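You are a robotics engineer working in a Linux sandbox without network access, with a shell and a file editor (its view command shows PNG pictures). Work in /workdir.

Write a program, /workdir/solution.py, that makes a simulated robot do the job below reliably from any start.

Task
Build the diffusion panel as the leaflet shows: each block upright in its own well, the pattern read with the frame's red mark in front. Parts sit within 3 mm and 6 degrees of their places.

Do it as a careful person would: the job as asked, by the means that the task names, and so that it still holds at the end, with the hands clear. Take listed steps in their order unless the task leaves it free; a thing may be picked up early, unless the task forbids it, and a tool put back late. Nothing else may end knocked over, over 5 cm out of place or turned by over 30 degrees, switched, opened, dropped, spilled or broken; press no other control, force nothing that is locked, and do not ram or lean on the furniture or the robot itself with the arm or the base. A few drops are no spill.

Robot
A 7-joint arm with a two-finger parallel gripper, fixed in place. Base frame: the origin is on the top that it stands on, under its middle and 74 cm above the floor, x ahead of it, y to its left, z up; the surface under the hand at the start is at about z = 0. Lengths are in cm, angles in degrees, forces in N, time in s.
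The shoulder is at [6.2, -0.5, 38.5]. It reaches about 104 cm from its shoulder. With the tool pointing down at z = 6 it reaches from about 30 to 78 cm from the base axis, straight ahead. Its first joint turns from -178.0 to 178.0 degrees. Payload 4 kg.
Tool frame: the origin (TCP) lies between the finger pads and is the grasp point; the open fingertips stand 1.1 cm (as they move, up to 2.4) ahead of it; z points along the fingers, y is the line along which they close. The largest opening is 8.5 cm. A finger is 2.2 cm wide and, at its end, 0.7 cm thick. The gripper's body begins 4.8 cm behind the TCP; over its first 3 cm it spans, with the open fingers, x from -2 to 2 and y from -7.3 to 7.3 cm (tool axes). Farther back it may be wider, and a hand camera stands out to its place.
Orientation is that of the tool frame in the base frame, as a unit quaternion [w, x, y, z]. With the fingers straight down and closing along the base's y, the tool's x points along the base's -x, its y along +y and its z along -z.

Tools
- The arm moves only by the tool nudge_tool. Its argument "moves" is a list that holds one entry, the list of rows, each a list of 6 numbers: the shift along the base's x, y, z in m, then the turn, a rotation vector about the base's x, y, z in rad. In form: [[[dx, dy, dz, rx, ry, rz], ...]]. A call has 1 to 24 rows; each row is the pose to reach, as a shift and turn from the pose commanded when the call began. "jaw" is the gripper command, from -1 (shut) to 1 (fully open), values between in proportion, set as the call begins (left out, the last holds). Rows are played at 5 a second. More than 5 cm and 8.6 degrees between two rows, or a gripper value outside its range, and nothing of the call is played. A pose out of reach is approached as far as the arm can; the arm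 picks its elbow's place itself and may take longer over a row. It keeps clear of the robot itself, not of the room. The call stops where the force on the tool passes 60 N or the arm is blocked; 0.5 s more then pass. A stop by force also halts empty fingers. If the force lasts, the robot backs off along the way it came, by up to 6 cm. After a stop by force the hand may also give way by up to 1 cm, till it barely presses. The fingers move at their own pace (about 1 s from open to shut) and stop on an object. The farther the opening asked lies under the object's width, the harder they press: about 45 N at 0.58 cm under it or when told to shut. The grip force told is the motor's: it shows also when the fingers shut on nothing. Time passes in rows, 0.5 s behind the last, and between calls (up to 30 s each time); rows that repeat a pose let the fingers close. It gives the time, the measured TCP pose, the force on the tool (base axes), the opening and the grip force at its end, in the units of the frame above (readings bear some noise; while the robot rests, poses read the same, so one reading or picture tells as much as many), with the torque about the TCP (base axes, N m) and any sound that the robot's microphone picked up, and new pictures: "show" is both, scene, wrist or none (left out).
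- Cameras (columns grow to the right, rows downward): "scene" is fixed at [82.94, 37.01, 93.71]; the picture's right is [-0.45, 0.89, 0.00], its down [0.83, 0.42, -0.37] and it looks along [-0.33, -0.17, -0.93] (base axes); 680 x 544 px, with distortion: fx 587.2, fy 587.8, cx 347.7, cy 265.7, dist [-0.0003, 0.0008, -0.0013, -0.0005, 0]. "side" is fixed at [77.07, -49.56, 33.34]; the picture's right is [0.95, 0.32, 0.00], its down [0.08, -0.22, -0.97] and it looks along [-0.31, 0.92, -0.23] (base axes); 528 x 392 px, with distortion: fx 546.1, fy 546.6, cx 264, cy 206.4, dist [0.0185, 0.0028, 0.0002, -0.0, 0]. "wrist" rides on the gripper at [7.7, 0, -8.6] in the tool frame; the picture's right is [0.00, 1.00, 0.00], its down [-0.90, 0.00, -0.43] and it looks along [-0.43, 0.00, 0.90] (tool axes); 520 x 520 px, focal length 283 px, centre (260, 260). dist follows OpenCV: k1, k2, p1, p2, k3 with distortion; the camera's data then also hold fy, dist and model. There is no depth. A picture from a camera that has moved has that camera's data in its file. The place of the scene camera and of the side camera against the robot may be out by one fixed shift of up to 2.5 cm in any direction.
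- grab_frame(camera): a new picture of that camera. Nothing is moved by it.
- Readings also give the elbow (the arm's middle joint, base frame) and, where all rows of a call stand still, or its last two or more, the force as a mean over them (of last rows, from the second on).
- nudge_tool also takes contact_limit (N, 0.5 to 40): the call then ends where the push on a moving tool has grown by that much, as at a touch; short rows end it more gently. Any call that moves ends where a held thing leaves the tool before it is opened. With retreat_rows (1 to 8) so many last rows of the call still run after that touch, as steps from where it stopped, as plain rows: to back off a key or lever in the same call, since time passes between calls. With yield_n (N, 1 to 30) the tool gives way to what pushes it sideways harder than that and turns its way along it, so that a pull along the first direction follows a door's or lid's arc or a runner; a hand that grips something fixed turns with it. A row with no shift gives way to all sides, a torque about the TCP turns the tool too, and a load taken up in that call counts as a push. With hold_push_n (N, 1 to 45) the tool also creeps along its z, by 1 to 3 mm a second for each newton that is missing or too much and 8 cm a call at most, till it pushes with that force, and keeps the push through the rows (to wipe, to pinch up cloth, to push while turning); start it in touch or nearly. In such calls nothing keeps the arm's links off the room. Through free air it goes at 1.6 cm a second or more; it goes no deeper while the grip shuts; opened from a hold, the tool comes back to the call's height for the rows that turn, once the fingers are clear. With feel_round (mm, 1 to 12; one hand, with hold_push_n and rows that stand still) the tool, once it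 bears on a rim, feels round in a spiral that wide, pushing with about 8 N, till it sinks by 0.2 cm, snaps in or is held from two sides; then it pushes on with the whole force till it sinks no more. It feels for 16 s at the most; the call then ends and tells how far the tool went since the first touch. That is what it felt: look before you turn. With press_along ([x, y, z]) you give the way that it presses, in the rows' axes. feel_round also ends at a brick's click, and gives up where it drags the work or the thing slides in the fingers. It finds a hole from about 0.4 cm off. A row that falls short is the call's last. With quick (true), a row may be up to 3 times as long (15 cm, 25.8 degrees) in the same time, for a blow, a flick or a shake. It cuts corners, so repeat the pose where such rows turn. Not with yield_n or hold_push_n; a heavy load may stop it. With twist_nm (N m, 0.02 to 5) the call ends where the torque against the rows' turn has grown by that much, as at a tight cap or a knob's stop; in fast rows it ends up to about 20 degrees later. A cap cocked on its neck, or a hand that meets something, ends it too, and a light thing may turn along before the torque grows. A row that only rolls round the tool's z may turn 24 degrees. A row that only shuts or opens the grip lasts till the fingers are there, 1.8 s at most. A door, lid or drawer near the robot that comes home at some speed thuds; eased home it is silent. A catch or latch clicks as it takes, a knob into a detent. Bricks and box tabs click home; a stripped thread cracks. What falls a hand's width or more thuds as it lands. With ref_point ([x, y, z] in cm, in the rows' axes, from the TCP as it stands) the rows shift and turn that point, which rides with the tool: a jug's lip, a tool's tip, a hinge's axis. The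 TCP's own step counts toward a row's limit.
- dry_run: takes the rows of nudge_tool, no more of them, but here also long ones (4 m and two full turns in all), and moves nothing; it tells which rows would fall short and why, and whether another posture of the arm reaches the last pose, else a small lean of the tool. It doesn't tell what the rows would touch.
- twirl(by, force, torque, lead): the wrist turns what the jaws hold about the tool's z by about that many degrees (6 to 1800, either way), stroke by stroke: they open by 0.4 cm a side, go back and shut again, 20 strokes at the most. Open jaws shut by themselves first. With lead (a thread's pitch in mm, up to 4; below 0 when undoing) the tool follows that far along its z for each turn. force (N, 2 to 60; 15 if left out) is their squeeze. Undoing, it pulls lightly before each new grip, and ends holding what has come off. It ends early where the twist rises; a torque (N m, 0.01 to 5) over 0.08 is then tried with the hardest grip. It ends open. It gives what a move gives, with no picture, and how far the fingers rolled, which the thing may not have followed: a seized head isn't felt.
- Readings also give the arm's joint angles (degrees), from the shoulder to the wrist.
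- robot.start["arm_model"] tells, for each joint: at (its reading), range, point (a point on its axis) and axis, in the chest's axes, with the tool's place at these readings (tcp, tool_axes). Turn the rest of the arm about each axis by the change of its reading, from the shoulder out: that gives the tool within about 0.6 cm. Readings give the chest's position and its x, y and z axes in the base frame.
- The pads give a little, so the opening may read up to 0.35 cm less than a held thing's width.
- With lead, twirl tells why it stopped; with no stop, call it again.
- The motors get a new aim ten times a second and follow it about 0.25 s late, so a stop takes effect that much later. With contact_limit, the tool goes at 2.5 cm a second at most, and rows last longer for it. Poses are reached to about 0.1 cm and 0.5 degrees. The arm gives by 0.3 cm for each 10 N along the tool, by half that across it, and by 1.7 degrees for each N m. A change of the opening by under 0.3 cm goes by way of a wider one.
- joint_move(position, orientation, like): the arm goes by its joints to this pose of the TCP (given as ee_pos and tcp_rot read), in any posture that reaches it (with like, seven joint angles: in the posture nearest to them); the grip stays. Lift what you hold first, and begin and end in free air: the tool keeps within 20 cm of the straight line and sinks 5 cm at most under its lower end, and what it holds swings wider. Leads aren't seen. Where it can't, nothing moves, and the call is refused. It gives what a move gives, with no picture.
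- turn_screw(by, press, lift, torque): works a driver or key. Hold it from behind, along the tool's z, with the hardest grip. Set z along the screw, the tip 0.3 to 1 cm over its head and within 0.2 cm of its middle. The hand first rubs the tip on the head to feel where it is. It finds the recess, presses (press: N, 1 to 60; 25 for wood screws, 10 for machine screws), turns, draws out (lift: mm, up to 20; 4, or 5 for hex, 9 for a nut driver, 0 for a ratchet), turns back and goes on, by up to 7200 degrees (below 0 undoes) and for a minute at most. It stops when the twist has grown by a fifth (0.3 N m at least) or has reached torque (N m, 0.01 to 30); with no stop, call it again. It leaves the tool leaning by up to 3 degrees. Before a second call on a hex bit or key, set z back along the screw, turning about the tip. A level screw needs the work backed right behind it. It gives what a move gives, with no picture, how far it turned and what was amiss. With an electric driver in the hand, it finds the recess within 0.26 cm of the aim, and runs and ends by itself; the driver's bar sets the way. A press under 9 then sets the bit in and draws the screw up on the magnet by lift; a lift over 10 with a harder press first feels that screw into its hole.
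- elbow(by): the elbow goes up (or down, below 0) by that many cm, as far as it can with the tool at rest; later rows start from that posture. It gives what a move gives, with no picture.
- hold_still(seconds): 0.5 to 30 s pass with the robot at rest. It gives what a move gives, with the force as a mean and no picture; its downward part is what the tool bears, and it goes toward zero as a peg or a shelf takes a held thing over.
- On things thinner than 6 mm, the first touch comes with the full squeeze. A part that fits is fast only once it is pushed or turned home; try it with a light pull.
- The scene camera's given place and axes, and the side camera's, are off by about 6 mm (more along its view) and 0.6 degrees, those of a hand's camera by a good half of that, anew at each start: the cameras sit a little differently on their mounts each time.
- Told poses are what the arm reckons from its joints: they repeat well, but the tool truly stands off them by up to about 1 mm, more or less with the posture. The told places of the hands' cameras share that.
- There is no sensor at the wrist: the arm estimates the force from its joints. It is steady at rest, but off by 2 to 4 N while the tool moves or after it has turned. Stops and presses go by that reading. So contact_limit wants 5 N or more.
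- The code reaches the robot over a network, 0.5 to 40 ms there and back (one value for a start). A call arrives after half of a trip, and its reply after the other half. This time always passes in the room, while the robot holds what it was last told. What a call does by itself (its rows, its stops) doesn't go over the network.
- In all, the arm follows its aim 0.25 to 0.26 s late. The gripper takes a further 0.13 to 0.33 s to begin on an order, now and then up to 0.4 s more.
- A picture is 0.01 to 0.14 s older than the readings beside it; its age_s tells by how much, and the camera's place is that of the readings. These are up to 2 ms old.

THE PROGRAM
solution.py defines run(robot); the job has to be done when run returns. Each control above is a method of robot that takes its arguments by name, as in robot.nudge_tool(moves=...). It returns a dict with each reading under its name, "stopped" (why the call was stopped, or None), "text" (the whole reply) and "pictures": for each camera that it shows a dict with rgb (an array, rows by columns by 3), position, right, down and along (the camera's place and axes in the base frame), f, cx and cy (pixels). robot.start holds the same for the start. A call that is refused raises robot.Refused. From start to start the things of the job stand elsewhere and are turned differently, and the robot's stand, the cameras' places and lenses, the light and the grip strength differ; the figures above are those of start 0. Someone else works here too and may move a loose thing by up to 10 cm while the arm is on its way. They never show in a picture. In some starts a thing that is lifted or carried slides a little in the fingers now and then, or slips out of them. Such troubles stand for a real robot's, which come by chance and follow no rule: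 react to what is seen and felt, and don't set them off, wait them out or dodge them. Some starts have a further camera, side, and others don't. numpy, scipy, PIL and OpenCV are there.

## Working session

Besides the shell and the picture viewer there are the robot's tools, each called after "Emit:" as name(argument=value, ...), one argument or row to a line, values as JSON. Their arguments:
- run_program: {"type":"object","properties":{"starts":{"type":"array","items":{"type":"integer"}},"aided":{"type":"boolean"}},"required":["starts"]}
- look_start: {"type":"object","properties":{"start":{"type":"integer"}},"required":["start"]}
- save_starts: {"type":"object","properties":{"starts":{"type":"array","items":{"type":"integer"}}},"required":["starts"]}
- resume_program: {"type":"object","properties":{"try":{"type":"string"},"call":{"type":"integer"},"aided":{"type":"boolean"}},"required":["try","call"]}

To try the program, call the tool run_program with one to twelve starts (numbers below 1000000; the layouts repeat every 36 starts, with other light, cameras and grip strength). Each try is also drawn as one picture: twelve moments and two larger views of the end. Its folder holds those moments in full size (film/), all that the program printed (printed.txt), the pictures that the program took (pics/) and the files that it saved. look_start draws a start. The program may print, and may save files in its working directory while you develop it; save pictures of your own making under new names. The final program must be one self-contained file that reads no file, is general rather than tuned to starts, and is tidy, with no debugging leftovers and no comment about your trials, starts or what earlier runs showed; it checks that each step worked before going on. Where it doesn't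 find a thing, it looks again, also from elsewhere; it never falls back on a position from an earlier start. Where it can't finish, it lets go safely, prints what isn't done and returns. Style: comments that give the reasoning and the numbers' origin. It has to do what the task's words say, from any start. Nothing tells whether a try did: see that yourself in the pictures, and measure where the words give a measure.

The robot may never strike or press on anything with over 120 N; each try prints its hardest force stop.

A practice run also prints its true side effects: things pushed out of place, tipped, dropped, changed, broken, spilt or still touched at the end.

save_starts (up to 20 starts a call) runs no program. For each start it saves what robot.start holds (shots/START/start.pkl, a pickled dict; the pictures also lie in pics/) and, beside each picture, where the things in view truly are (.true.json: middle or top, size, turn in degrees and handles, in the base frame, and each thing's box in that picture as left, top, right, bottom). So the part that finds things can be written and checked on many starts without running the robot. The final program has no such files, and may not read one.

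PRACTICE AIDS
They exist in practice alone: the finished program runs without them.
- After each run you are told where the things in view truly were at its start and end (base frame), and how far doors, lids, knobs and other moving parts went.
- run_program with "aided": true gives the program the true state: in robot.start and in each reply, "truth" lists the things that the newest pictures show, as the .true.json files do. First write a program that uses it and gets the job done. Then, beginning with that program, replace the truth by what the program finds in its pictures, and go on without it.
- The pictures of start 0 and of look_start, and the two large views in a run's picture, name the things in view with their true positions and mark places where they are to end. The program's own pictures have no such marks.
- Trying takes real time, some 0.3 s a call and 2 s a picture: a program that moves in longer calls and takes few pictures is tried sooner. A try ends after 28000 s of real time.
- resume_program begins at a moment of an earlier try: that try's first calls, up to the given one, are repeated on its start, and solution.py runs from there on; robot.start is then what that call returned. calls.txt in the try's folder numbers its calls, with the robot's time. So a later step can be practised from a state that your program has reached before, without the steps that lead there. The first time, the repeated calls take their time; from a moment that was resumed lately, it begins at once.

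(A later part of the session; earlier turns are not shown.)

Emit:
run_program(
  starts=[0,1],
  aided=true,
)

```text
start 0: the program ran to its end; ended at 34 s after 16 calls; force stops 0; side effects: none; picture: runs/004_start0/film.png
truly, at the start (base frame, cm): panel frame middle [46.8, 27.0, 2.2], turned 90.0 degrees; panel block middle [52.3, 2.0, 3.4], turned 86.0 degrees; panel block middle [45.3, -5.0, 5.4], turned 93.0 degrees; panel block middle [52.3, 45.0, 2.4], turned 91.0 degrees; panel block middle [44.8, 53.7, 4.4], turned 169.0 degrees; panel block middle [45.3, 9.0, 3.4], turned 87.0 degrees; panel block middle [38.3, 45.0, 4.4], turned 94.0 degrees; panel block middle [59.3, 45.0, 2.4], turned 92.0 degrees; panel block middle [52.3, 52.0, 3.4], turned 90.0 degrees; panel block middle [38.3, 2.0, 5.4], turned 88.0 degrees; panel block middle [59.3, 2.0, 2.4], turned 86.0 degrees; panel block middle [45.3, 59.0, 5.4], turned 93.0 degrees; panel block middle [51.0, -3.6, 4.4], turned 84.0 degrees; panel block middle [52.3, 59.0, 5.4], turned 89.0 degrees; panel block middle [57.9, 10.3, 2.4], turned 1.0 degrees; panel block middle [36.7, 8.5, 4.4], turned -45.0 degrees
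truly, at the end (base frame, cm): panel frame middle [46.8, 27.0, 2.2], turned 90.0 degrees; panel block middle [52.3, 2.0, 3.4], turned 86.0 degrees; panel block middle [45.3, -5.0, 5.4], turned 93.0 degrees; panel block middle [52.3, 45.0, 2.4], turned 91.0 degrees; panel block middle [44.8, 53.7, 4.4], turned 169.0 degrees; panel block middle [45.3, 9.0, 3.4], turned 87.0 degrees; panel block middle [38.3, 45.0, 4.4], turned 94.0 degrees; panel block middle [59.3, 45.0, 2.4], turned 92.0 degrees; panel block middle [52.3, 52.0, 3.4], turned 90.0 degrees; panel block middle [38.3, 2.0, 5.4], turned 88.0 degrees; panel block middle [59.3, 2.0, 2.4], turned 86.0 degrees; panel block middle [45.3, 59.0, 5.4], turned 93.0 degrees; panel block middle [51.0, -3.6, 4.4], turned 84.0 degrees; panel block middle [52.3, 59.0, 5.4], turned 89.0 degrees; panel block middle [57.9, 10.3, 2.4], turned 1.0 degrees; panel block middle [36.7, 8.5, 4.4], turned -45.0 degrees
.0, -360.0], 'chest position': [-0.0, 0.01, 38.47], 'chest axes': [[1.0, 0.0001, 0.0], [-0.0001, 1.0, 0.0], [0.0, 0.0, 1.0]]}
[44.38433538 27.         32.        ] 0 -> [44.4, 26.9, 31.93] [-0.34 -0.34  0.34] [60.2, 28.9, 38.6, 90.3, -18.7, 67.3, -17.7] 8.7 None [2.7, -0.5, 1.8] 8.52 3.36
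[44.10325372  5.         30.        ] 0 -> [44.05, 5.02, 30.0] [ 0.11  0.11 -0.34] [39.2, 19.9, 42.0, 108.2, -15.7, 57.8, 9.4] 10.6 None [2.8, 1.0, 0.1] 8.52 2.08
[44.10325372 49.         30.        ] 0 -> [44.16, 48.99, 30.04] [ 0.   -0.11  0.  ] [65.6, 50.0, 34.5, 53.6, -25.9, 82.7, -38.1] 14.1 None [2.4, -0.2, 0.1] 8.52 1.95
[42.97892704 27.         22.        ] 0 -> [43.07, 26.95, 22.04] [0.23 0.   0.11] [58.5, 35.1, 34.4, 100.8, -24.7, 51.6, -13.2] 15.8 None [1.8, 0.2, 1.2] 8.52 1.2
dict_keys(['stopped', 'text', 'taken', 'truth', 'pictures']) taken
[46.8        23.17892704 22.        ] 90 -> [46.74, 23.19, 21.98] [ 0.24 -0.41  0.  ] [35.8, 33.2, 9.4, 98.4, -6.8, 48.5, 66.5] 18.8 None [1.9, -0.7, 0.2] 8.52 2.08
[46.8        22.05460036 14.        ] 90 -> [46.85, 22.06, 13.97] [-0.08  0.08 -0.08] [34.1, 41.2, 8.9, 102.4, -9.7, 37.2, 70.3] 19.9 None [0.6, -0.2, 0.6] 8.52 1.24
[41.85460036 27.         14.        ] 0 -> [41.84, 27.06, 14.02] [-0.23  0.   -0.23] [59.2, 43.4, 33.8, 106.2, -35.0, 41.4, -5.7] 22.9 None [3.0, -1.5, 0.7] 8.52 2.62
[46.8        31.94539964 14.        ] -90 -> [46.82, 31.88, 13.97] [ 0.41 -0.08 -0.  ] [68.3, 56.7, 55.0, 92.5, -52.8, 59.8, -86.8] 26.0 None [2.2, 0.4, -0.4] 8.52 2.71
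[46.8        30.82107296 22.        ] -90 -> [46.68, 30.91, 21.95] [-0.16 -0.    0.16] [70.0, 49.4, 59.5, 90.1, -45.0, 67.3, -90.9] 27.9 None [2.0, 0.9, 0.3] 8.52 1.65
[46.8 27.  22. ] -90 -> [46.83, 26.98, 22.02] [ 0.  0. -0.] [68.0, 47.5, 60.5, 94.8, -44.9, 65.3, -85.4] 28.8 None [1.0, 1.7, 1.0] 5.12 1.02
time_s: 30.3
ee_pos: [46.82, 26.99, 21.99]
tcp_rot: [0.001, 0.708, -0.706, 0.001]
force: [1.9, 0.4, 0.6]
mean force: [1.9, 0.72, 0.81]
moment: [-0.14, 0.44, -0.25]
width: 5.12
gripper_force: 0.1
joint angles: [68.1, 47.6, 60.5, 94.7, -44.8, 65.3, -85.5]
elbow: [18.51, 28.8, 66.51]
chest position: [-0.0, 0.01, 38.47]
chest axes: [[1.0, 0.0, 0.0], [0.0, 1.0, 0.0], [0.0, 0.0, 1.0]]
[46.8 27.  22. ] -90 -> [46.82, 26.99, 21.99] [-0.16 -0.    0.16] [68.1, 47.6, 60.5, 94.7, -44.8, 65.3, -85.5] 32.3 None [1.9, 0.2, 0.8] 0.0 1.76
[46.8 27.  22. ] -90 -> [46.82, 26.99, 21.99] [-0.16 -0.    0.16] [68.1, 47.6, 60.5, 94.7, -44.8, 65.3, -85.5] 33.7 None [2.5, 0.5, 0.6] 4.2 1.41

start 1: the program ran to its end; ended at 31 s after 16 calls; force stops 0; side effects: none; picture: runs/004_start1/film.png
truly, at the start (base frame, cm): panel frame middle [41.8, 37.0, 2.2], turned 90.0 degrees; panel block middle [47.3, 12.0, 3.4], turned 86.0 degrees; panel block middle [42.1, 5.6, 5.4], turned 93.0 degrees; panel block middle [47.3, 55.0, 2.4], turned 91.0 degrees; panel block middle [40.3, 62.0, 4.4], turned 89.0 degrees; panel block middle [41.5, 20.1, 3.4], turned -167.0 degrees; panel block middle [34.8, 53.2, 4.4], turned -96.0 degrees; panel block middle [54.3, 55.0, 2.4], turned 92.0 degrees; panel block middle [47.3, 62.0, 3.4], turned 90.0 degrees; panel block middle [33.3, 12.0, 5.4], turned 88.0 degrees; panel block middle [54.3, 12.0, 2.4], turned 86.0 degrees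; panel block middle [40.3, 69.0, 5.4], turned 93.0 degrees; panel block middle [47.3, 5.0, 4.4], turned 91.0 degrees; panel block middle [47.3, 69.0, 5.4], turned 89.0 degrees; panel block middle [54.3, 19.0, 2.4], turned 87.0 degrees; panel block middle [33.3, 19.0, 4.4], turned 94.0 degrees
truly, at the end (base frame, cm): panel frame middle [41.8, 37.0, 2.2], turned 90.0 degrees; panel block middle [47.3, 12.0, 3.4], turned 86.0 degrees; panel block middle [42.1, 5.6, 5.4], turned 93.0 degrees; panel block middle [47.3, 55.0, 2.4], turned 91.0 degrees; panel block middle [40.3, 62.0, 4.4], turned 89.0 degrees; panel block middle [41.5, 20.1, 3.4], turned -167.0 degrees; panel block middle [34.8, 53.2, 4.4], turned -96.0 degrees; panel block middle [54.3, 55.0, 2.4], turned 92.0 degrees; panel block middle [47.3, 62.0, 3.4], turned 90.0 degrees; panel block middle [33.3, 12.0, 5.4], turned 88.0 degrees; panel block middle [54.3, 12.0, 2.4], turned 86.0 degrees; panel block middle [40.3, 69.0, 5.4], turned 93.0 degrees; panel block middle [47.3, 5.0, 4.4], turned 91.0 degrees; panel block middle [47.3, 69.0, 5.4], turned 89.0 degrees; panel block middle [54.3, 19.0, 2.4], turned 87.0 degrees; panel block middle [33.3, 19.0, 4.4], turned 94.0 degrees
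 'chest position': [0.01, 0.03, 38.47], 'chest axes': [[1.0, -0.0001, 0.0], [0.0001, 1.0, 0.0], [0.0, 0.0, 1.0]]}
[39.38433538 37.         32.        ] 0 -> [39.36, 36.98, 32.0] [ 0.11  0.23 -0.34] [72.1, 33.2, 40.6, 84.1, -22.4, 71.0, -29.2] 7.8 None [-1.3, 0.5, 0.3] 8.51 3.15
[39.10325372 15.         30.        ] 0 -> [39.11, 15.01, 30.05] [-0.11 -0.11  0.  ] [59.6, 17.5, 44.9, 111.8, -14.5, 56.5, -7.9] 9.7 None [-1.1, 0.2, 1.0] 8.51 1.94
[39.10325372 59.         30.        ] 0 -> [39.07, 59.05, 29.94] [-0.34 -0.11  0.  ] [68.4, 61.0, 35.4, 28.6, -30.2, 95.1, -52.2] 12.7 None [-1.1, -0.1, 1.4] 8.51 1.93
[37.97892704 37.         22.        ] 0 -> [37.99, 36.88, 22.0] [0.23 0.23 0.11] [71.7, 39.0, 36.9, 94.6, -27.6, 55.8, -25.0] 14.7 None [-0.9, 1.5, -0.5] 8.51 1.54
dict_keys(['stopped', 'text', 'taken', 'truth', 'pictures']) taken
[41.8        33.17892704 22.        ] 90 -> [41.81, 33.25, 22.04] [ 0.    0.   -0.16] [50.3, 35.6, 11.9, 93.8, -8.9, 51.5, 54.9] 17.6 None [-2.2, 1.4, -0.4] 8.51 2.07
[41.8        32.05460036 14.        ] 90 -> [41.76, 32.01, 13.94] [ 0.16 -0.    0.16] [48.4, 42.6, 10.5, 99.4, -11.5, 38.9, 58.6] 18.7 None [-1.3, 1.4, 1.2] 8.51 1.2
[36.85460036 37.         14.        ] 0 -> [36.87, 37.12, 14.02] [-0.11  0.23 -0.34] [72.4, 46.8, 35.9, 99.1, -36.3, 46.5, -19.5] 21.6 None [0.7, -0.4, 1.7] 8.51 2.14
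[41.8        41.94539964 14.        ] -90 -> [41.81, 41.86, 13.98] [-0.16 -0.    0.32] [78.1, 60.1, 56.0, 84.3, -52.6, 64.4, -101.7] 24.7 None [0.0, 0.4, 0.1] 8.51 2.57
[41.8        40.82107296 22.        ] -90 -> [41.81, 40.82, 22.1] [-0.08 -0.08 -0.16] [79.2, 52.6, 59.6, 82.7, -46.3, 71.1, -104.7] 25.8 None [-0.6, -1.3, -0.6] 8.51 1.08
[41.8 37.  22. ] -90 -> [41.82, 37.02, 21.9] [-0.08 -0.08  0.32] [78.9, 50.5, 60.9, 89.3, -46.4, 68.4, -98.7] 27.2 None [0.2, 0.7, 0.6] 5.11 1.49
time_s: 28.8
ee_pos: [41.82, 37.03, 21.9]
tcp_rot: [0.0, 0.709, -0.705, 0.001]
force: [0.3, 0.3, 0.5]
mean force: [0.14, 0.45, 0.51]
moment: [0.25, -0.26, -0.15]
width: 5.11
gripper_force: 0.0
joint angles: [79.0, 50.5, 60.9, 89.3, -46.4, 68.4, -98.7]
elbow: [13.1, 32.01, 64.8]
chest position: [0.01, 0.03, 38.47]
chest axes: [[1.0, 0.0, 0.0], [0.0, 1.0, 0.0], [0.0, 0.0, 1.0]]
[41.8 37.  22. ] -90 -> [41.8, 37.0, 21.99] [-0.16 -0.   -0.16] [79.0, 50.4, 61.1, 89.2, -46.4, 68.6, -99.3] 30.2 None [0.4, 0.8, 0.5] 0.0 1.22
[41.8 37.  22. ] -90 -> [41.77, 37.05, 22.08] [ 0.49  0.   -0.16] [78.9, 50.0, 60.9, 89.7, -46.7, 68.2, -98.8] 31.1 None [1.4, 1.0, 0.5] 4.29 1.17
```

```bash
cd /workdir; ls runs/004_start0 runs/004_start0/pics | head -80; head -30 runs/004_start0/printed.txt; cat runs/004_start0/calls.txt | cut -c1-200| head; cat > dev/z.py <<'E'
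import pickle,cv2,numpy as np,json
log=pickle.load(open('runs/004_start0/log.pkl','rb'))
ims=[r['pictures']['wrist']['rgb'][:,:,::-1] for r in log]
ims=[ims[i] for i in [1,2,3,4,8,13]]
cv2.imwrite('dev/a.png',np.vstack([np.hstack(ims[:3]),np.hstack(ims[3:])]))
from scipy.spatial.transform import Rotation as Rot
for r in log:
    if 'ee_pos' not in r: print(r['pictures']['wrist']['position'],r['pictures']['wrist']['along']);continue
    w,x,y,z=r['tcp_rot']; R=Rot.from_quat([x,y,z,w]).as_matrix(); c=r['pictures']['wrist']
    print(c['position'],c['along'],(R.T@(c['position']-r['ee_pos'])).round(3),(R.T@c['along']).round(4),(R.T@c['right']).round(4),c['age_s'])
E
python3 dev/z.py
```

```text
runs/004_start0:
calls.txt
film
film.png
log.pkl
pics
printed.txt
solution.py

runs/004_start0/pics:
000_scene.json
000_scene.png
000_side.json
000_side.png
000_wrist.json
000_wrist.png
002_scene.json
002_scene.png
002_wrist.json
002_wrist.png
003_scene.json
003_scene.png
003_wrist.json
003_wrist.png
004_scene.json
004_scene.png
004_wrist.json
004_wrist.png
005_wrist.json
005_wrist.png
006_wrist.json
006_wrist.png
008_wrist.json
008_wrist.png
009_wrist.json
009_wrist.png
010_wrist.json
010_wrist.png
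011_wrist.json
011_wrist.png
013_wrist.json
013_wrist.png
014_wrist.json
014_wrist.png
015_wrist.json
015_wrist.png
018_wrist.json
018_wrist.png
019_wrist.json
019_wrist.png
[53.7 -8.8 38. ] 180 -> [53.71, -8.79, 38.01] [-0.23 -0.11  0.  ] [21.4, 31.4, 53.9, 80.1, -25.1, 80.8, -147.7] 1.0 None [1.6, 0.1, -1.1] 8.52 0.57
[46.8 27.  38. ] 180 -> [46.76, 27.05, 38.03] [-0.11 -0.11  0.  ] [74.2, 45.5, 84.5, 79.4, -45.3, 93.4, -175.6] 3.5 None [0.9, -0.6, 0.2] 8.52 2.39
time_s: 3.5
ee_pos: [46.76, 27.05, 38.03]
tcp_rot: [0.001, 0.0, 1.0, -0.001]
force: [0.9, -0.6, 0.2]
moment: [0.13, 0.14, -0.11]
width: 8.52
gripper_force: 0.1
joint angles: [74.2, 45.5, 84.5, 79.4, -45.3, 93.4, -175.6]
elbow: [15.4, 28.99, 67.5]
joints allow a turn about the tool's z of: [10.0, -360.0]
chest position: [-0.0, 0.01, 38.47]
chest axes: [[1.0, 0.0001, 0.0], [-0.0001, 1.0, 0.0], [0.0, 0.0, 1.0]]
{'stopped': None, 'time_s': 3.5, 'ee_pos': [46.76, 27.05, 38.03], 'tcp_rot': [0.001, 0.0, 1.0, -0.001], 'force': [0.9, -0.6, 0.2], 'moment': [0.13, 0.14, -0.11], 'width': 8.52, 'gripper_force': 0.1, 'joint angles': [74.2, 45.5, 84.5, 79.4, -45.3, 93.4, -175.6], 'elbow': [15.4, 28.99, 67.5], "joints allow a turn about the tool's z of": [10.0, -360.0], 'chest position': [-0.0, 0.01, 38.47], 'chest axes': [[1.0, 0.0001, 0.0], [-0.0001, 1.0, 0.0], [0.0, 0.0, 1.0]]}
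[44.38433538 27.         32.        ] 0 -> [44.4, 26.9, 31.93] [-0.34 -0.34  0.34] [60.2, 28.9, 38.6, 90.3, -18.7, 67.3, -17.7] 8.7 None [2.7, -0.5, 1.8] 8.52 3.36
[44.10325372  5.         30.        ] 0 -> [44.05, 5.02, 30.0] [ 0.11  0.11 -0.34] [39.2, 19.9, 42.0, 108.2, -15.7, 57.8, 9.4] 10.6 None [2.8, 1.0, 0.1] 8.52 2.08
[44.10325372 49.         30.        ] 0 -> [44.16, 48.99, 30.04] [ 0.   -0.11  0.  ] [65.6, 50.0, 34.5, 53.6, -25.9, 82.7, -38.1] 14.1 None [2.4, -0.2, 0.1] 8.52 1.95
[42.97892704 27.         22.        ] 0 -> [43.07, 26.95, 22.04] [0.23 0.   0.11] [58.5, 35.1, 34.4, 100.8, -24.7, 51.6, -13.2] 15.8 None [1.8, 0.2, 1.2] 8.52 1.2
dict_keys(['stopped', 'text', 'taken', 'truth', 'pictures']) taken
[46.8        23.17892704 22.        ] 90 -> [46.74, 23.19, 21.98] [ 0.24 -0.41  0.  ] [35.8, 33.2, 9.4, 98.4, -6.8, 48.5, 66.5] 18.8 None [1.9, -0.7, 0.2] 8.52 2.08
[46.8        22.05460036 14.        ] 90 -> [46.85, 22.06, 13.97] [-0.08  0.08 -0.08] [34.1, 41.2, 8.9, 102.4, -9.7, 37.2, 70.3] 19.9 None [0.6, -0.2, 0.6] 8.52 1.24
[41.85460036 27.         14.        ] 0 -> [41.84, 27.06, 14.02] [-0.23  0.   -0.23] [59.2, 43.4, 33.8, 106.2, -35.0, 41.4, -5.7] 22.9 None [3.0, -1.5, 0.7] 8.52 2.62
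[46.8        31.94539964 14.        ] -90 -> [46.82, 31.88, 13.97] [ 0.41 -0.08 -0.  ] [68.3, 56.7, 55.0, 92.5, -52.8, 59.8, -86.8] 26.0 None [2.2, 0.4, -0.4] 8.52 2.71
[46.8        30.82107296 22.        ] -90 -> [46.68, 30.91, 21.95] [-0.16 -0.    0.16] [70.0, 49.4, 59.5, 90.1, -45.0, 67.3, -90.9] 27.9 None [2.0, 0.9, 0.3] 8.52 1.65
[46.8 27.  22. ] -90 -> [46.83, 26.98, 22.02] [ 0.  0. -0.] [68.0, 47.5, 60.5, 94.8, -44.9, 65.3, -85.4] 28.8 None [1.0, 1.7, 1.0] 5.12 1.02
time_s: 30.3
ee_pos: [46.82, 26.99, 21.99]
tcp_rot: [0.001, 0.708, -0.706, 0.001]
force: [1.9, 0.4, 0.6]
1 1.0 s nudge_tool
2 3.5 s nudge_tool
3 8.7 s nudge_tool
4 10.6 s nudge_tool
5 14.1 s nudge_tool
6 15.8 s nudge_tool
7 15.8 s grab_frame
8 18.8 s nudge_tool
9 19.9 s nudge_tool
10 22.9 s nudge_tool
[39.03 27.08 46.69] [ 0.4315 -0.0024 -0.9022] [ 7.713  0.013 -8.675] [-4.297e-01 -6.000e-04  9.031e-01] [-2.1e-03  1.0e+00 -3.0e-04] 0.045
[52.   27.03 40.58] [-0.4263 -0.0075 -0.9046] [ 7.652 -0.032 -8.605] [-4.317e-01 -5.000e-04  9.020e-01] [-2.2e-03  1.0e+00 -6.0e-04] 0.028
[51.7   5.01 38.64] [-0.4325  0.0026 -0.9016] [ 7.633 -0.053 -8.655] [-0.4307  0.0018  0.9025] [ 3.0e-04  1.0e+00 -1.9e-03] 0.027
[51.79 49.02 38.69] [-4.303e-01 -4.000e-04 -9.027e-01] [ 7.647 -0.03  -8.635] [-4.321e-01  4.000e-04  9.018e-01] [-7.e-04  1.e+00 -8.e-04] 0.047
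[50.69 26.97 30.67] [-0.431   0.0016 -0.9024] [ 7.62  -0.039 -8.63 ] [-0.431   0.0011  0.9024] [-0.0012  1.     -0.0019] 0.044
[50.7  26.96 30.68] [-0.4307  0.0012 -0.9025]
[46.64 30.9  30.64] [ 0.0051 -0.4286 -0.9035] [ 7.747 -0.039 -8.628] [-0.4324 -0.0013  0.9017] [-1.7e-03  1.0e+00  7.0e-04] 0.023
[46.83 29.77 22.61] [-0.0039 -0.4324 -0.9017] [ 7.698 -0.043 -8.651] [-0.4311 -0.002   0.9023] [-0.0018  1.      0.0014] 0.03
[49.48 27.1  22.66] [-0.4305 -0.0015 -0.9026] [ 7.64  -0.036 -8.64 ] [-4.305e-01 -4.000e-04  9.026e-01] [-9.e-04  1.e+00  0.e+00] 0.046
[46.75 24.17 22.56] [ 0.001   0.4356 -0.9001] [ 7.649  0.058 -8.644] [-4.292e-01  3.000e-04  9.032e-01] [-0.0015  1.     -0.001 ] 0.046
[46.63 23.28 30.6 ] [-7.000e-04  4.274e-01 -9.040e-01] [ 7.654  0.072 -8.628] [-4.300e-01 -5.000e-04  9.028e-01] [-2.2e-03  1.0e+00 -6.0e-04] 0.036
[46.82 19.34 30.66] [-6.000e-04  4.295e-01 -9.031e-01] [ 7.64  0.01 -8.64] [-4.295e-01  6.000e-04  9.031e-01] [-5.e-04  1.e+00 -8.e-04] 0.032
[46.79 19.36 30.65] [-7.000e-04  4.273e-01 -9.041e-01] [ 7.654  0.052 -8.638] [-4.299e-01 -5.000e-04  9.029e-01] [-2.8e-03  1.0e+00 -7.0e-04] 0.045
[46.79 19.36 30.65] [-7.000e-04  4.273e-01 -9.041e-01] [ 7.654  0.052 -8.638] [-4.299e-01 -5.000e-04  9.029e-01] [-2.8e-03  1.0e+00 -8.0e-04] 0.018
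```

View /workdir/dev/a.png

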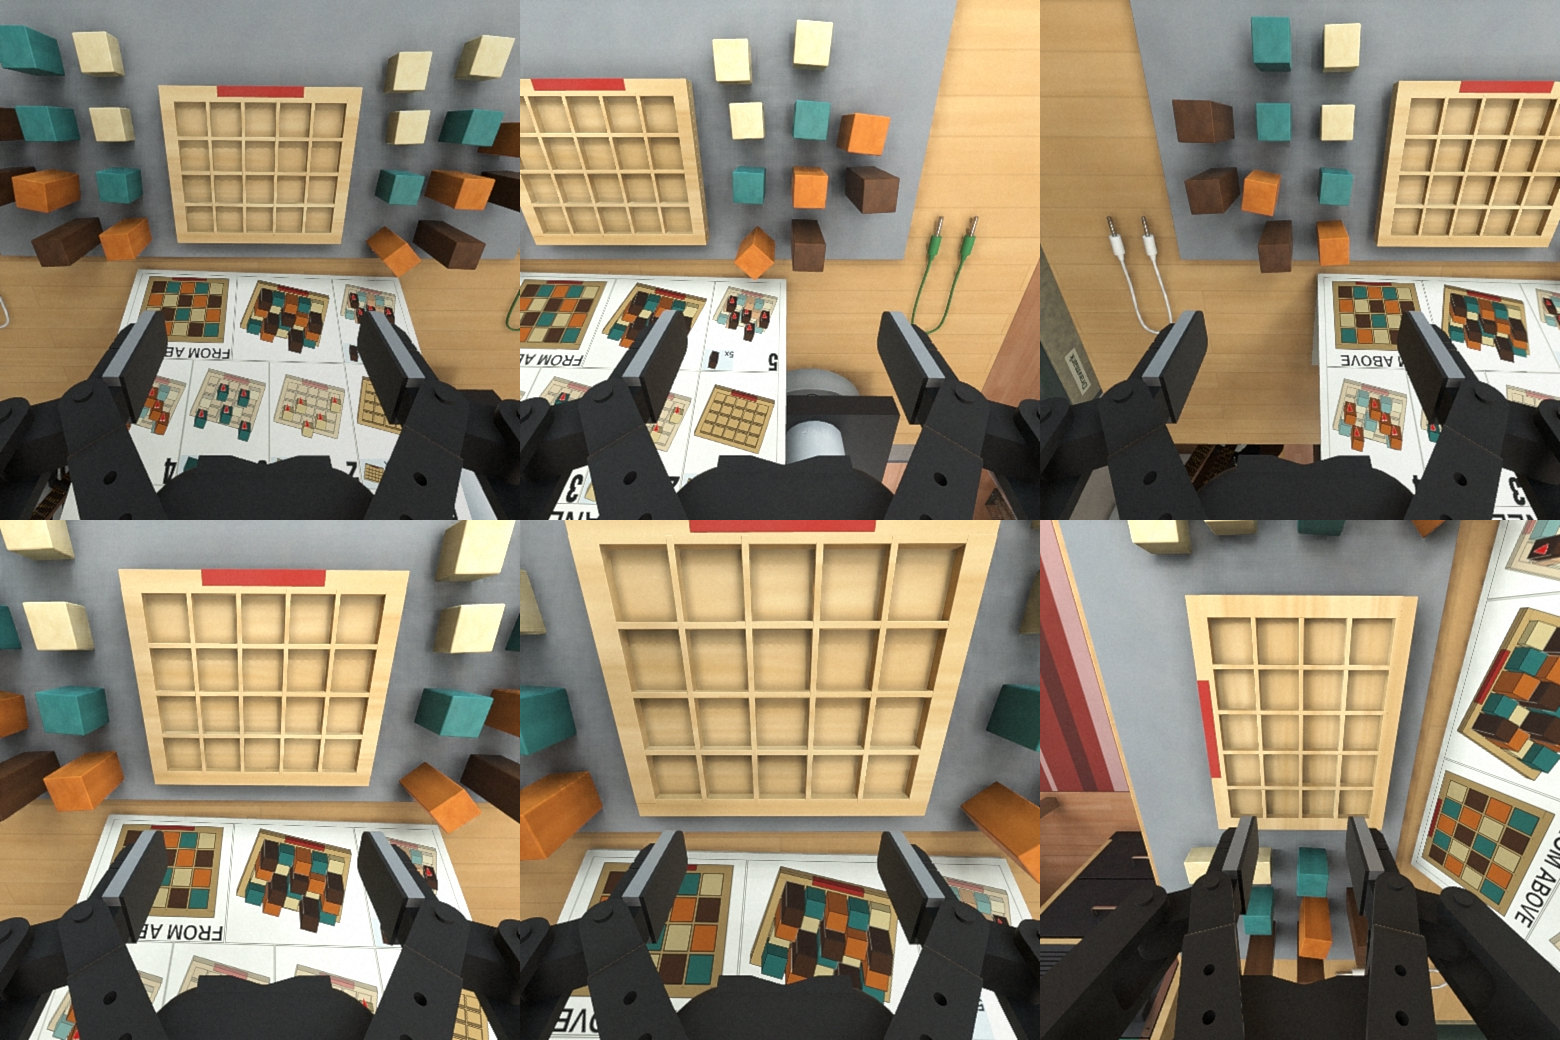

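```bash
cd /workdir; cat > dev/z.py <<'E'
import pickle,cv2,numpy as np,json
log=pickle.load(open('runs/004_start0/log.pkl','rb'))
for r in log: print(len(r['truth']),end=' ')
c=log[8]['pictures']['wrist']
s=40
ys,xs=np.meshgrid(np.arange(-13*s,13*s)/s+27,np.arange(-11*s,11*s)/s+46.8)
P=np.stack([xs,ys,np.full_like(xs,3.3)],-1)-c['position']
z=P@c['along']; u=P@c['right']/z*c['f']+c['cx']-.5; v=P@c['down']/z*c['f']+c['cy']-.5
im=cv2.remap(c['rgb'][:,:,::-1].copy(),u.astype('f4'),v.astype('f4'),cv2.INTER_CUBIC)
cv2.imwrite('dev/a.png',im)
E
python3 dev/z.py
cat > solution.py <<'E'
import numpy as np, pickle, time
from scipy.spatial.transform import Rotation as Rot
def R_of(r):
    w,x,y,z=r['tcp_rot']; return Rot.from_quat([x,y,z,w]).as_matrix()
def down(yaw,tilt=0):
    c,s=np.cos(np.radians(yaw)),np.sin(np.radians(yaw))
    return np.array([[c,s,0],[s,-c,0],[0,0,-1.]])@Rot.from_euler('y',tilt,degrees=True).as_matrix()
PAT=[[5,9,3,7,5],[7,3,5,9,3],[9,7,9,3,7],[3,5,7,5,9]]
def run(robot):
    r0=robot.start
    st={'r':r0,'yaw':180. if r0['joint angles'][6]>0 else -180.,'tilt':0,'p':np.array(r0['ee_pos']),'R':down(180)}
    log=[]; things={}
    def note(r,tag):
        r['tag']=tag; r['cmd']=(st['p'].copy(),st['R'].copy()); log.append(r)
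    def go(tag,p,yaw,show=None,w=None,tilt=0,step=4,**kw0):
        p0=st['p']; R0=st['R']; p=np.array(p,float)
        n=int(max(np.linalg.norm(p-p0)/step,np.hypot(yaw-st['yaw'],tilt-st['tilt'])/8))+1
        poses=[(p0+(p-p0)*k/n,down(st['yaw']+(yaw-st['yaw'])*k/n,st['tilt']+(tilt-st['tilt'])*k/n)) for k in range(1,n+1)]
        if show: poses.append(poses[-1])
        while poses:
            ch,poses=poses[:24],poses[24:]
            rows=[[*((q-p0)/100).tolist(),*Rot.from_matrix(R@R0.T).as_rotvec().tolist()] for q,R in ch]
            kw=dict(kw0)
            if show and not poses: kw['show']=show
            if w is not None: kw['jaw']=w/4.25-1
            r=robot.nudge_tool(moves=[rows],**kw)
            p0,R0=ch[-1]
            if r['stopped']:
                print('STOP',tag,r['text']); p0=np.array(r['ee_pos']); R0=R_of(r); yaw=np.degrees(np.arctan2(R0[1,0],R0[0,0])); break
        st.update(r=r,yaw=yaw,tilt=tilt,p=p0,R=R0)
        print(tag,p.round(2),round(yaw),'err',(r['ee_pos']-p).round(2),np.degrees(Rot.from_matrix(R_of(r)@down(yaw,tilt).T).as_rotvec()).round(2),r['time_s'],r['force'],r['width'],r['gripper_force'],r.get('sound',''))
        note(r,tag)
        return r
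    note(r0,'start')
    F=[t for t in r0['truth'] if 'frame' in t['name']][0]
    c=np.array(F['centre'][:2])
    p=st['p']
    go('up',[p[0],p[1],36],st['yaw'])
    def view(tag,xy,z,yaw,tilt=0,show='wrist',ang=8):
        R=down(yaw,tilt); a=np.radians(ang); d=R@np.array([-np.sin(a),0,np.cos(a)])
        C=np.array([*xy,3])-d*z
        return go(tag,C-R@[7.66,0,-8.64],yaw,show,tilt=tilt)
    blocks={}
    def coll(r):
        for t in r['truth']:
            if 'block' in t['name']: blocks[tuple(t['centre'])]=t
    go('out',[c[0],c[1]-25,36],0,'both')
    coll(view('survey',c+[0,-23],36,0,show='both'))
    coll(view('survey',c,36,0))
    coll(view('survey',c+[0,21],34,0))
    go('leaf',[c[0]-2,c[1]+11,20],0,'wrist',tilt=-20)
    view('cal',c,26,90)
    view('cal',c,26,0,-22)
    view('cal',c,26,0,22,ang=0)
    view('cal',c,26,-80)
    print(len(blocks))
    for h in (3,5,7,9):
        wells=[(i,j) for i in range(4) for j in range(5) if PAT[i][j]==h]
        for b in [b for b in blocks.values() if b['size'][2]==h]:
            if not wells: break
            xy=np.array(b['centre'][:2])
            def score(y):
                d=np.array([np.sin(np.radians(y)),-np.cos(np.radians(y))]); m=9
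                for o in blocks.values():
                    if o is b or o.get('gone') or o['size'][2]<h: continue
                    for s in(-1,1): m=min(m,np.linalg.norm(xy+s*d*(3 if o['size'][2]<h+3 else 5)-o['centre'][:2]))
                return min(m,3.8)-abs(y-20)*1e-3
            yaw=max([(b['yaw']+50)%90-50,(b['yaw']+50)%90+40],key=score)
            r=go('hover',[*xy,14],yaw,'wrist',w=5.2)
            cand=[t for t in r['truth'] if t['size']==b['size']]
            if not cand: print('NOT SEEN'); continue
            t=min(cand,key=lambda t:np.linalg.norm(t['centre'][:2]-xy))
            if np.linalg.norm(t['centre'][:2]-xy)>.2: print('MOVED',b,t); continue
            b['gone']=1
            g=1.5
            go('down',[*xy,0.9+h-g+2.32],yaw,'wrist',step=3)
            go('grip',st['p'],yaw,w=0)
            r=go('lift',[*xy,11+h-g+2.32],yaw,'wrist')
            if r['width']<3: print('LOST'); go('lost',st['p']+[0,0,5],st['yaw'],'both',w=8.5); continue
            i,j=wells[-1]
            a=np.radians(F['yaw']); ex=np.array([np.cos(a),np.sin(a)]); ey=np.array([-ex[1],ex[0]])
            q=np.array(F['centre'][:2])+ex*(j-2)*4.15+ey*(1.5-i)*4.15
            py=(F['yaw']+45)%90-45
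            r=go('carry',[*q,st['p'][2]],py)
            if r['width']<3: print('LOST'); go('lost',st['p']+[0,0,5],st['yaw'],'both',w=8.5); continue
            r=go('above',[*q,4.0+h-g+2.32],py,'wrist',step=2)
            if r['width']<3: print('LOST'); go('lost',st['p']+[0,0,15],st['yaw'],'both',w=8.5); continue
            print([ (t['centre'],t['yaw'],t['tilt']) for t in r['truth'] if 'frame' in t['name'] or np.linalg.norm(t['centre'][:2]-q)<2])
            wells.pop()
            r=go('insert',[*q,max(1.2+h-g,3.5)+2.32],py,'wrist',step=.4,contact_limit=7)
            go('open',st['p'],st['yaw'],w=4.6)
            r=go('leave',[*q,14],py,'wrist')
            print([ (t['centre'],t['yaw'],t['tilt'],t['foot_top_z']) for t in r['truth'] if 'frame' in t['name'] or np.linalg.norm(t['centre'][:2]-q)<2])
    view('end',c,30,0,show='both')
    pickle.dump(log,open('log.pkl','wb'))
    print('.'*3000)
E
```

```text
16 16 16 16 16 16 16 16 16 16 16 16 16 16 
```

View /workdir/dev/a.png

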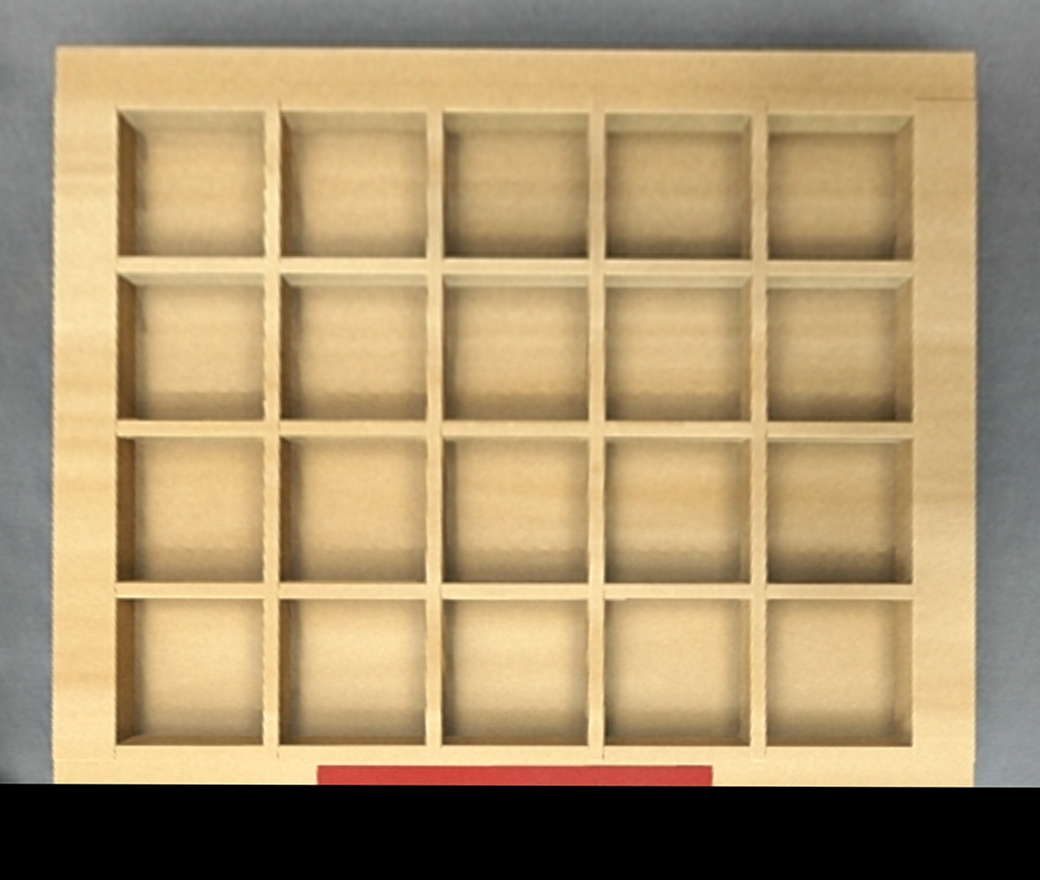

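Emit:
run_program(
  starts=[0,4],
  aided=true,
)

```text
start 0: the program ran to its end; ended at 230 s after 134 calls; force stops 0; side effects: none; picture: runs/005_start0/film.png
truly, at the start (base frame, cm): panel frame middle [46.8, 27.0, 2.2], turned 90.0 degrees; panel block middle [52.3, 2.0, 3.4], turned 86.0 degrees; panel block middle [45.3, -5.0, 5.4], turned 93.0 degrees; panel block middle [52.3, 45.0, 2.4], turned 91.0 degrees; panel block middle [44.8, 53.7, 4.4], turned 169.0 degrees; panel block middle [45.3, 9.0, 3.4], turned 87.0 degrees; panel block middle [38.3, 45.0, 4.4], turned 94.0 degrees; panel block middle [59.3, 45.0, 2.4], turned 92.0 degrees; panel block middle [52.3, 52.0, 3.4], turned 90.0 degrees; panel block middle [38.3, 2.0, 5.4], turned 88.0 degrees; panel block middle [59.3, 2.0, 2.4], turned 86.0 degrees; panel block middle [45.3, 59.0, 5.4], turned 93.0 degrees; panel block middle [51.0, -3.6, 4.4], turned 84.0 degrees; panel block middle [52.3, 59.0, 5.4], turned 89.0 degrees; panel block middle [57.9, 10.3, 2.4], turned 1.0 degrees; panel block middle [36.7, 8.5, 4.4], turned -45.0 degrees
truly, at the end (base frame, cm): panel frame middle [49.7, 62.5, 2.0], turned 90.0 degrees; panel block middle [55.9, 66.6, 4.6], turned 0.0 degrees; panel block middle [56.0, 70.8, 6.5], turned 90.0 degrees; panel block middle [51.1, 75.7, 1.8], turned -89.0 degrees; panel block middle [55.8, 62.5, 5.7], turned 90.0 degrees; panel block middle [55.9, 58.4, 4.8], turned 90.0 degrees; panel block middle [51.8, 70.8, 5.5], turned 90.0 degrees; panel block middle [55.9, 54.3, 3.9], turned 90.0 degrees; panel block middle [47.7, 62.6, 4.7], turned 0.0 degrees; panel block middle [51.8, 60.9, 7.3], turned 91.0 degrees; panel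 block middle [51.8, 66.7, 3.6], turned 90.0 degrees; panel block middle [51.0, 46.9, 4.0], turned -90.0 degrees; panel block middle [51.8, 55.2, 5.2], turned 90.0 degrees; panel block middle [58.6, 78.7, 1.8], turned -53.0 degrees; panel block middle [47.7, 70.8, 3.5], turned 0.0 degrees; panel block middle [47.6, 54.4, 5.9], turned -90.0 degrees
..................................................................................................................................................................................................................................................................................................................................................................................................................................................................................................................................................................................................................................................................................................................................................................................................................................................................................................................................................................................................................................................................................................................................................................................................................................................................................................................................................................................................................................................................................................................................................................................................................................................................................................................................................................................................................................................................................................................................................................................................................................................................................................................................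.................................................................................................................................................................................................................................................................................................................................................................................................................................................................

start 4: the program ran to its end; ended at 233 s after 142 calls; force stops 0; side effects: none; picture: runs/005_start4/film.png
truly, at the start (base frame, cm): panel frame middle [46.4, 25.8, 2.2], turned 2.0 degrees; panel block middle [52.3, -3.0, 3.4], turned 86.0 degrees; panel block middle [45.3, -10.0, 5.4], turned 93.0 degrees; panel block middle [52.3, 40.0, 2.4], turned 91.0 degrees; panel block middle [45.3, 47.0, 4.4], turned 89.0 degrees; panel block middle [44.4, 2.6, 3.4], turned -175.0 degrees; panel block middle [38.3, 40.0, 4.4], turned 94.0 degrees; panel block middle [59.3, 40.0, 2.4], turned 92.0 degrees; panel block middle [52.3, 47.0, 3.4], turned 90.0 degrees; panel block middle [38.3, -3.0, 5.4], turned 88.0 degrees; panel block middle [59.3, -3.0, 2.4], turned 86.0 degrees; panel block middle [45.3, 54.0, 5.4], turned 93.0 degrees; panel block middle [52.3, -10.0, 4.4], turned 91.0 degrees; panel block middle [52.3, 54.0, 5.4], turned 89.0 degrees; panel block middle [59.3, 4.0, 2.4], turned 87.0 degrees; panel block middle [38.3, 4.0, 4.4], turned 94.0 degrees
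truly, at the end (base frame, cm): panel frame middle [46.4, 25.8, 2.2], turned 2.0 degrees; panel block middle [57.5, -4.4, 3.4], turned 88.0 degrees; panel block middle [54.9, 19.9, 6.9], turned 92.0 degrees; panel block middle [38.4, 19.3, 3.9], turned 92.0 degrees; panel block middle [46.6, 19.6, 5.9], turned 92.0 degrees; panel block middle [50.8, 19.7, 4.9], turned -178.0 degrees; panel block middle [54.7, 24.0, 5.9], turned 92.0 degrees; panel block middle [50.6, 23.9, 3.9], turned 92.0 degrees; panel block middle [42.5, 19.5, 4.9], turned 2.0 degrees; panel block middle [46.5, 23.7, 6.9], turned 92.0 degrees; panel block middle [54.6, 28.1, 3.9], turned 92.0 degrees; panel block middle [38.3, 23.5, 6.9], turned 92.0 degrees; panel block middle [42.4, 23.6, 5.9], turned 92.0 degrees; panel block middle [50.5, 28.0, 6.9], turned 92.0 degrees; panel block middle [42.2, 27.7, 3.9], turned 92.0 degrees; panel block middle [38.2, 27.5, 5.9], turned 92.0 degrees
.............................................................................................................................................................................................................................................................................................................................................................................................................................................................................................................................................................................................................................................................................................................................................................................................................................................................................................................................................................................................................................................................................................................................................................................................................................................................................................................................................................................................................................................................................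......................................................................................................................................................................................................................................................................................................................................................................................................................................................................................................................................................................................................................................................................................................................................................................................................................................................................................................................................................................................................................................................................................................................
```

```bash
cd /workdir; head -75 runs/005_start0/printed.txt | cut -c1-170; grep -n -E "MOVED|LOST|STOP|NOT" runs/005_start*/printed.txt | cut -c1-330
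```

```text
up [53.7 -8.8 36. ] -180 err [-0.03  0.02 -0.01] [-0.34 -0.   -0.  ] 0.9 [1.4, 0.0, -0.9] 8.52 0.0 
out [46.8  2.  36. ] 0 err [-0.04  0.03 -0.06] [ 0.23 -0.23  0.11] 6.3 [2.4, -1.5, 0.1] 8.52 0.0 
survey [44.15  4.   30.01] 0 err [-0.02  0.04 -0.02] [ 0.23 -0.11  0.11] 7.4 [3.2, -1.6, 0.7] 8.52 0.1 
survey [44.15 27.   30.01] 0 err [ 0.03  0.04 -0.04] [ 0.34 -0.23  0.11] 9.6 [2.4, -1.4, 0.3] 8.52 0.1 
survey [43.87 48.   28.03] 0 err [-0.06  0.   -0.08] [ 0.23 -0.23  0.  ] 11.5 [3.4, -1.0, 0.4] 8.52 0.1 
leaf [44.8 38.  20. ] 0 err [-0.02 -0.06  0.06] [0.04 0.04 0.23] 13.0 [1.8, 0.5, 0.5] 8.52 0.1 
cal [46.8  22.96 20.11] 90 err [-0.04  0.04 -0.03] [-0.16  0.16  0.16] 16.2 [1.3, 0.6, 0.6] 8.52 0.0 
cal [49.46 27.   20.38] 0 err [ 0.05 -0.01  0.01] [ 0.22 -0.1  -0.04] 19.3 [1.8, -1.8, 0.3] 8.52 0.1 
cal [33.19 27.   16.23] 0 err [-0.04 -0.02  0.03] [ 0.25 -0.01 -0.07] 21.4 [4.1, 0.0, 1.6] 8.52 0.1 
cal [46.1  30.98 20.11] -80 err [-0.01 -0.01 -0.03] [ 0.09 -0.07  0.14] 24.4 [1.2, -1.3, -0.9] 8.52 0.0 
15
hover [52.3 45.  14. ] 1 err [-0.09  0.02 -0.02] [ 0.35 -0.23  0.15] 27.3 [2.1, -0.1, 0.3] 5.24 0.1 
down [52.3  45.    4.72] 1 err [0.26 0.02 1.02] [-0.34 -0.35  0.15] 28.9 [0.3, -2.9, 16.7] 5.36 5.0 
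grip [52.3  45.    4.72] 1 err [ 0.02  0.   -0.02] [ 0.12 -0.11  0.03] 30.4 [2.3, -0.8, 0.3] 0.0 31.8 
lift [52.3  45.   14.82] 1 err [0.01 0.   0.  ] [ 0.12 -0.23  0.03] 31.7 [1.8, -0.4, 0.3] 0.0 31.7 
LOST
lost [52.3  45.   19.82] 1 err [0.01 0.01 0.01] [0.11 0.   0.03] 32.9 [4.2, 1.1, 1.0] 5.53 0.0 
hover [59.3 45.  14. ] 2 err [ 0.02 -0.01 -0.01] [0.   0.   0.06] 34.4 [2.2, -1.3, 0.6] 5.29 0.0 
down [59.3  45.    4.72] 2 err [-0.01  0.01  0.02] [0.   0.   0.06] 35.9 [1.5, -0.8, 0.4] 5.29 0.1 
grip [59.3  45.    4.72] 2 err [ 0.01 -0.03  0.01] [0.   0.   0.06] 37.3 [2.0, -0.6, 0.4] 3.6 44.9 
lift [59.3  45.   14.82] 2 err [ 0.04 -0.03  0.  ] [0.   0.   0.06] 38.6 [2.6, -0.5, -0.1] 3.6 44.6 
carry [53.02 18.7  14.82] 0 err [-0.02 -0.01  0.03] [ 0.46 -0.11  0.34] 40.6 [2.4, 0.9, 0.1] 3.6 44.6 
above [53.02 18.7   7.82] 0 err [-0.    0.04 -0.04] [0.46 0.   0.34] 42.2 [2.4, -0.3, 1.1] 3.6 45.0 
[([46.8, 27.0, 2.2], 90.0, 0), ([53.0, 18.8, 5.5], 90.0, 0)]
STOP insert time_s: 43.8
ee_pos: [52.97, 18.73, 7.08]
tcp_rot: [-0.004, 1.0, 0.003, -0.001]
force: [0.4, -0.2, -2.0]
moment: [0.2, 0.05, 0.05]
width: 3.6
gripper_force: 44.2
joint angles: [41.4, 56.1, 33.2, 95.3, -43.2, 42.1, 13.8]
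elbow: [32.72, 22.72, 61.7]
joints allow a turn about the tool's z of: [210.0, -250.0]
chest position: [-0.0, 0.01, 38.47]
chest axes: [[1.0, 0.0, 0.0], [0.0, 1.0, 0.0], [0.0, 0.0, 1.0]]
stopped in row 5: the force on the tool changed by as much as was asked; the commanded pose now lies on the row's line, as far along as the tool got
insert [53.02 18.7   5.82] 0 err [-0.05  0.03  1.26] [ 0.46  0.12 -0.  ] 43.8 [0.4, -0.2, -2.0] 3.6 44.2 
open [52.97 18.73  7.08] 0 err [ 0.04 -0.05 -0.01] [-0.11 -0.23 -0.  ] 45.0 [-0.4, 0.0, -1.0] 4.56 0.0 
leave [53.02 18.7  14.  ] 0 err [ 0.02 -0.05  0.03] [-0.11 -0.23 -0.23] 46.1 [0.6, 0.4, -2.4] 4.56 0.0 
[([46.8, 27.0, 2.2], 90.0, 0, [0.9, 3.4]), ([53.0, 18.9, 3.9], 90.0, 0, [2.4, 5.4])]
hover [59.3  2.  14. ] -4 err [ 0.05 -0.1  -0.05] [-0.23 -0.11 -0.24] 47.9 [-0.2, 1.0, -1.5] 5.17 0.0 
down [59.3   2.    4.72] -4 err [ 0.02 -0.01 -0.02] [-0.23 -0.11 -0.24] 49.4 [0.5, 0.0, -1.4] 5.17 0.0 
grip [59.3   2.    4.72] -4 err [ 0.02  0.   -0.02] [-0.23 -0.11 -0.24] 50.9 [0.2, -0.2, -1.0] 3.6 45.0 
lift [59.3   2.   14.82] -4 err [ 0.01 -0.05 -0.02] [-0.23 -0.11 -0.24] 52.3 [-1.1, -0.6, -1.2] 3.6 44.6 
carry [48.88 31.15 14.82] 0 err [ 0.05 -0.04  0.  ] [-0.46 -0.23 -0.23] 54.4 [0.4, -1.5, -1.1] 3.6 45.0 
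above [48.88 31.15  7.82] 0 err [ 0.03 -0.06 -0.06] [-0.23 -0.23 -0.23] 55.9 [-0.3, -0.2, -0.3] 3.6 44.7 
[([46.8, 27.0, 2.2], 90.0, 0), ([48.9, 31.1, 5.5], 90.0, 0)]
STOP insert time_s: 57.9
ee_pos: [48.89, 31.13, 6.21]
tcp_rot: [0.002, 1.0, -0.002, 0.002]
force: [-0.4, 1.8, 1.0]
moment: [-0.3, -0.05, -0.03]
width: 3.6
gripper_force: 44.9
joint angles: [55.9, 59.3, 34.5, 89.9, -43.2, 44.9, -3.1]
elbow: [26.9, 29.7, 59.7]
joints allow a turn about the tool's z of: [190.0, -260.0]
chest position: [-0.0, 0.01, 38.47]
chest axes: [[1.0, 0.0, 0.0], [0.0, 1.0, 0.0], [0.0, 0.0, 1.0]]
stopped in row 7: the force on the tool changed by as much as was asked; the commanded pose now lies on the row's line, as far along as the tool got
insert [48.88 31.15  5.82] 0 err [ 0.02 -0.02  0.39] [-0.23 -0.23 -0.  ] 57.9 [-0.4, 1.8, 1.0] 3.6 44.9 
open [48.89 31.13  6.21] 0 err [ 0.01  0.   -0.01] [ 0.23 -0.   -0.  ] 59.1 [0.2, -0.3, -0.4] 4.56 0.0 
leave [48.88 31.15 14.  ] 0 err [-0.05  0.02  0.03] [ 0.23  0.   -0.23] 60.2 [0.5, 0.3, -0.5] 4.56 0.0 
[([46.8, 27.0, 2.2], 90.0, 0, [0.9, 3.4]), ([48.9, 31.1, 3.9], 90.0, 0, [2.4, 5.4])]
hover [57.9 10.3 14. ] 1 err [-0.04 -0.03 -0.04] [0.23 0.23 0.03] 62.2 [-0.3, -0.1, 0.1] 5.17 0.0 
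down [57.9  10.3   4.72] 1 err [-0.02  0.02  0.  ] [0.23 0.23 0.03] 63.7 [-1.3, 0.0, 0.6] 5.17 0.0 
grip [57.9  10.3   4.72] 1 err [0.   0.01 0.01] [0.23 0.12 0.03] 65.7 [-0.9, 0.3, 0.0] 3.6 42.5 
lift [57.9  10.3  14.82] 1 err [ 0.   -0.03 -0.03] [0.11 0.12 0.03] 67.1 [-0.6, 0.8, -0.9] 3.6 43.4 
carry [44.72 35.3  14.82] 0 err [-0.01  0.03 -0.05] [0.11 0.   0.34] 69.2 [0.2, -0.9, -0.1] 3.6 43.0 
above [44.72 35.3   7.82] 0 err [-0.03 -0.06 -0.03] [ 0.23  0.11 -0.11] 70.7 [-0.4, 1.0, 0.6] 3.6 42.9 
[([46.8, 27.0, 2.2], 90.0, 0), ([44.7, 35.3, 5.5], 0.0, 0)]
STOP insert time_s: 72.7
ee_pos: [44.73, 35.2, 6.22]
tcp_rot: [-0.002, 1.0, -0.001, -0.001]
runs/005_start0/printed.txt:16:LOST
runs/005_start0/printed.txt:25:STOP insert time_s: 43.8
runs/005_start0/printed.txt:49:STOP insert time_s: 57.9
runs/005_start0/printed.txt:73:STOP insert time_s: 72.7
runs/005_start0/printed.txt:97:STOP insert time_s: 89.0
runs/005_start0/printed.txt:121:STOP insert time_s: 102.1
runs/005_start0/printed.txt:145:STOP insert time_s: 118.5
runs/005_start0/printed.txt:169:STOP insert time_s: 134.0
runs/005_start0/printed.txt:193:STOP insert time_s: 146.4
runs/005_start0/printed.txt:217:STOP insert time_s: 160.3
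runs/005_start0/printed.txt:241:STOP insert time_s: 173.5
runs/005_start0/printed.txt:265:STOP insert time_s: 189.1
runs/005_start0/printed.txt:289:STOP insert time_s: 205.3
runs/005_start0/printed.txt:313:STOP insert time_s: 220.2
runs/005_start0/printed.txt:331:MOVED {'name': 'panel block', 'centre': [52.3, 59.0, 5.4], 'size': [3.6, 3.6, 9.0], 'yaw': 89.0, 'tilt': 0, 'foot_top_z': [0.9, 9.9]} {'name': 'panel block', 'centre': [51.8, 61.5, 7.9], 'size': [3.6, 3.6, 9.0], 'yaw': 91.0, 'tilt': 40, 'foot_top_z': [3.3, 12.6]}
runs/005_start4/printed.txt:19:STOP insert time_s: 37.6
runs/005_start4/printed.txt:43:STOP insert time_s: 51.6
runs/005_start4/printed.txt:67:STOP insert time_s: 66.7
runs/005_start4/printed.txt:91:STOP insert time_s: 81.3
runs/005_start4/printed.txt:112:LOST
runs/005_start4/printed.txt:121:STOP insert time_s: 103.3
runs/005_start4/printed.txt:145:STOP insert time_s: 119.0
runs/005_start4/printed.txt:169:STOP insert time_s: 132.3
runs/005_start4/printed.txt:193:STOP insert time_s: 145.1
runs/005_start4/printed.txt:217:STOP insert time_s: 159.2
runs/005_start4/printed.txt:241:STOP insert time_s: 173.4
runs/005_start4/printed.txt:265:STOP insert time_s: 187.6
runs/005_start4/printed.txt:289:STOP insert time_s: 201.1
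runs/005_start4/printed.txt:313:STOP insert time_s: 214.8
runs/005_start4/printed.txt:337:STOP insert time_s: 229.0
```

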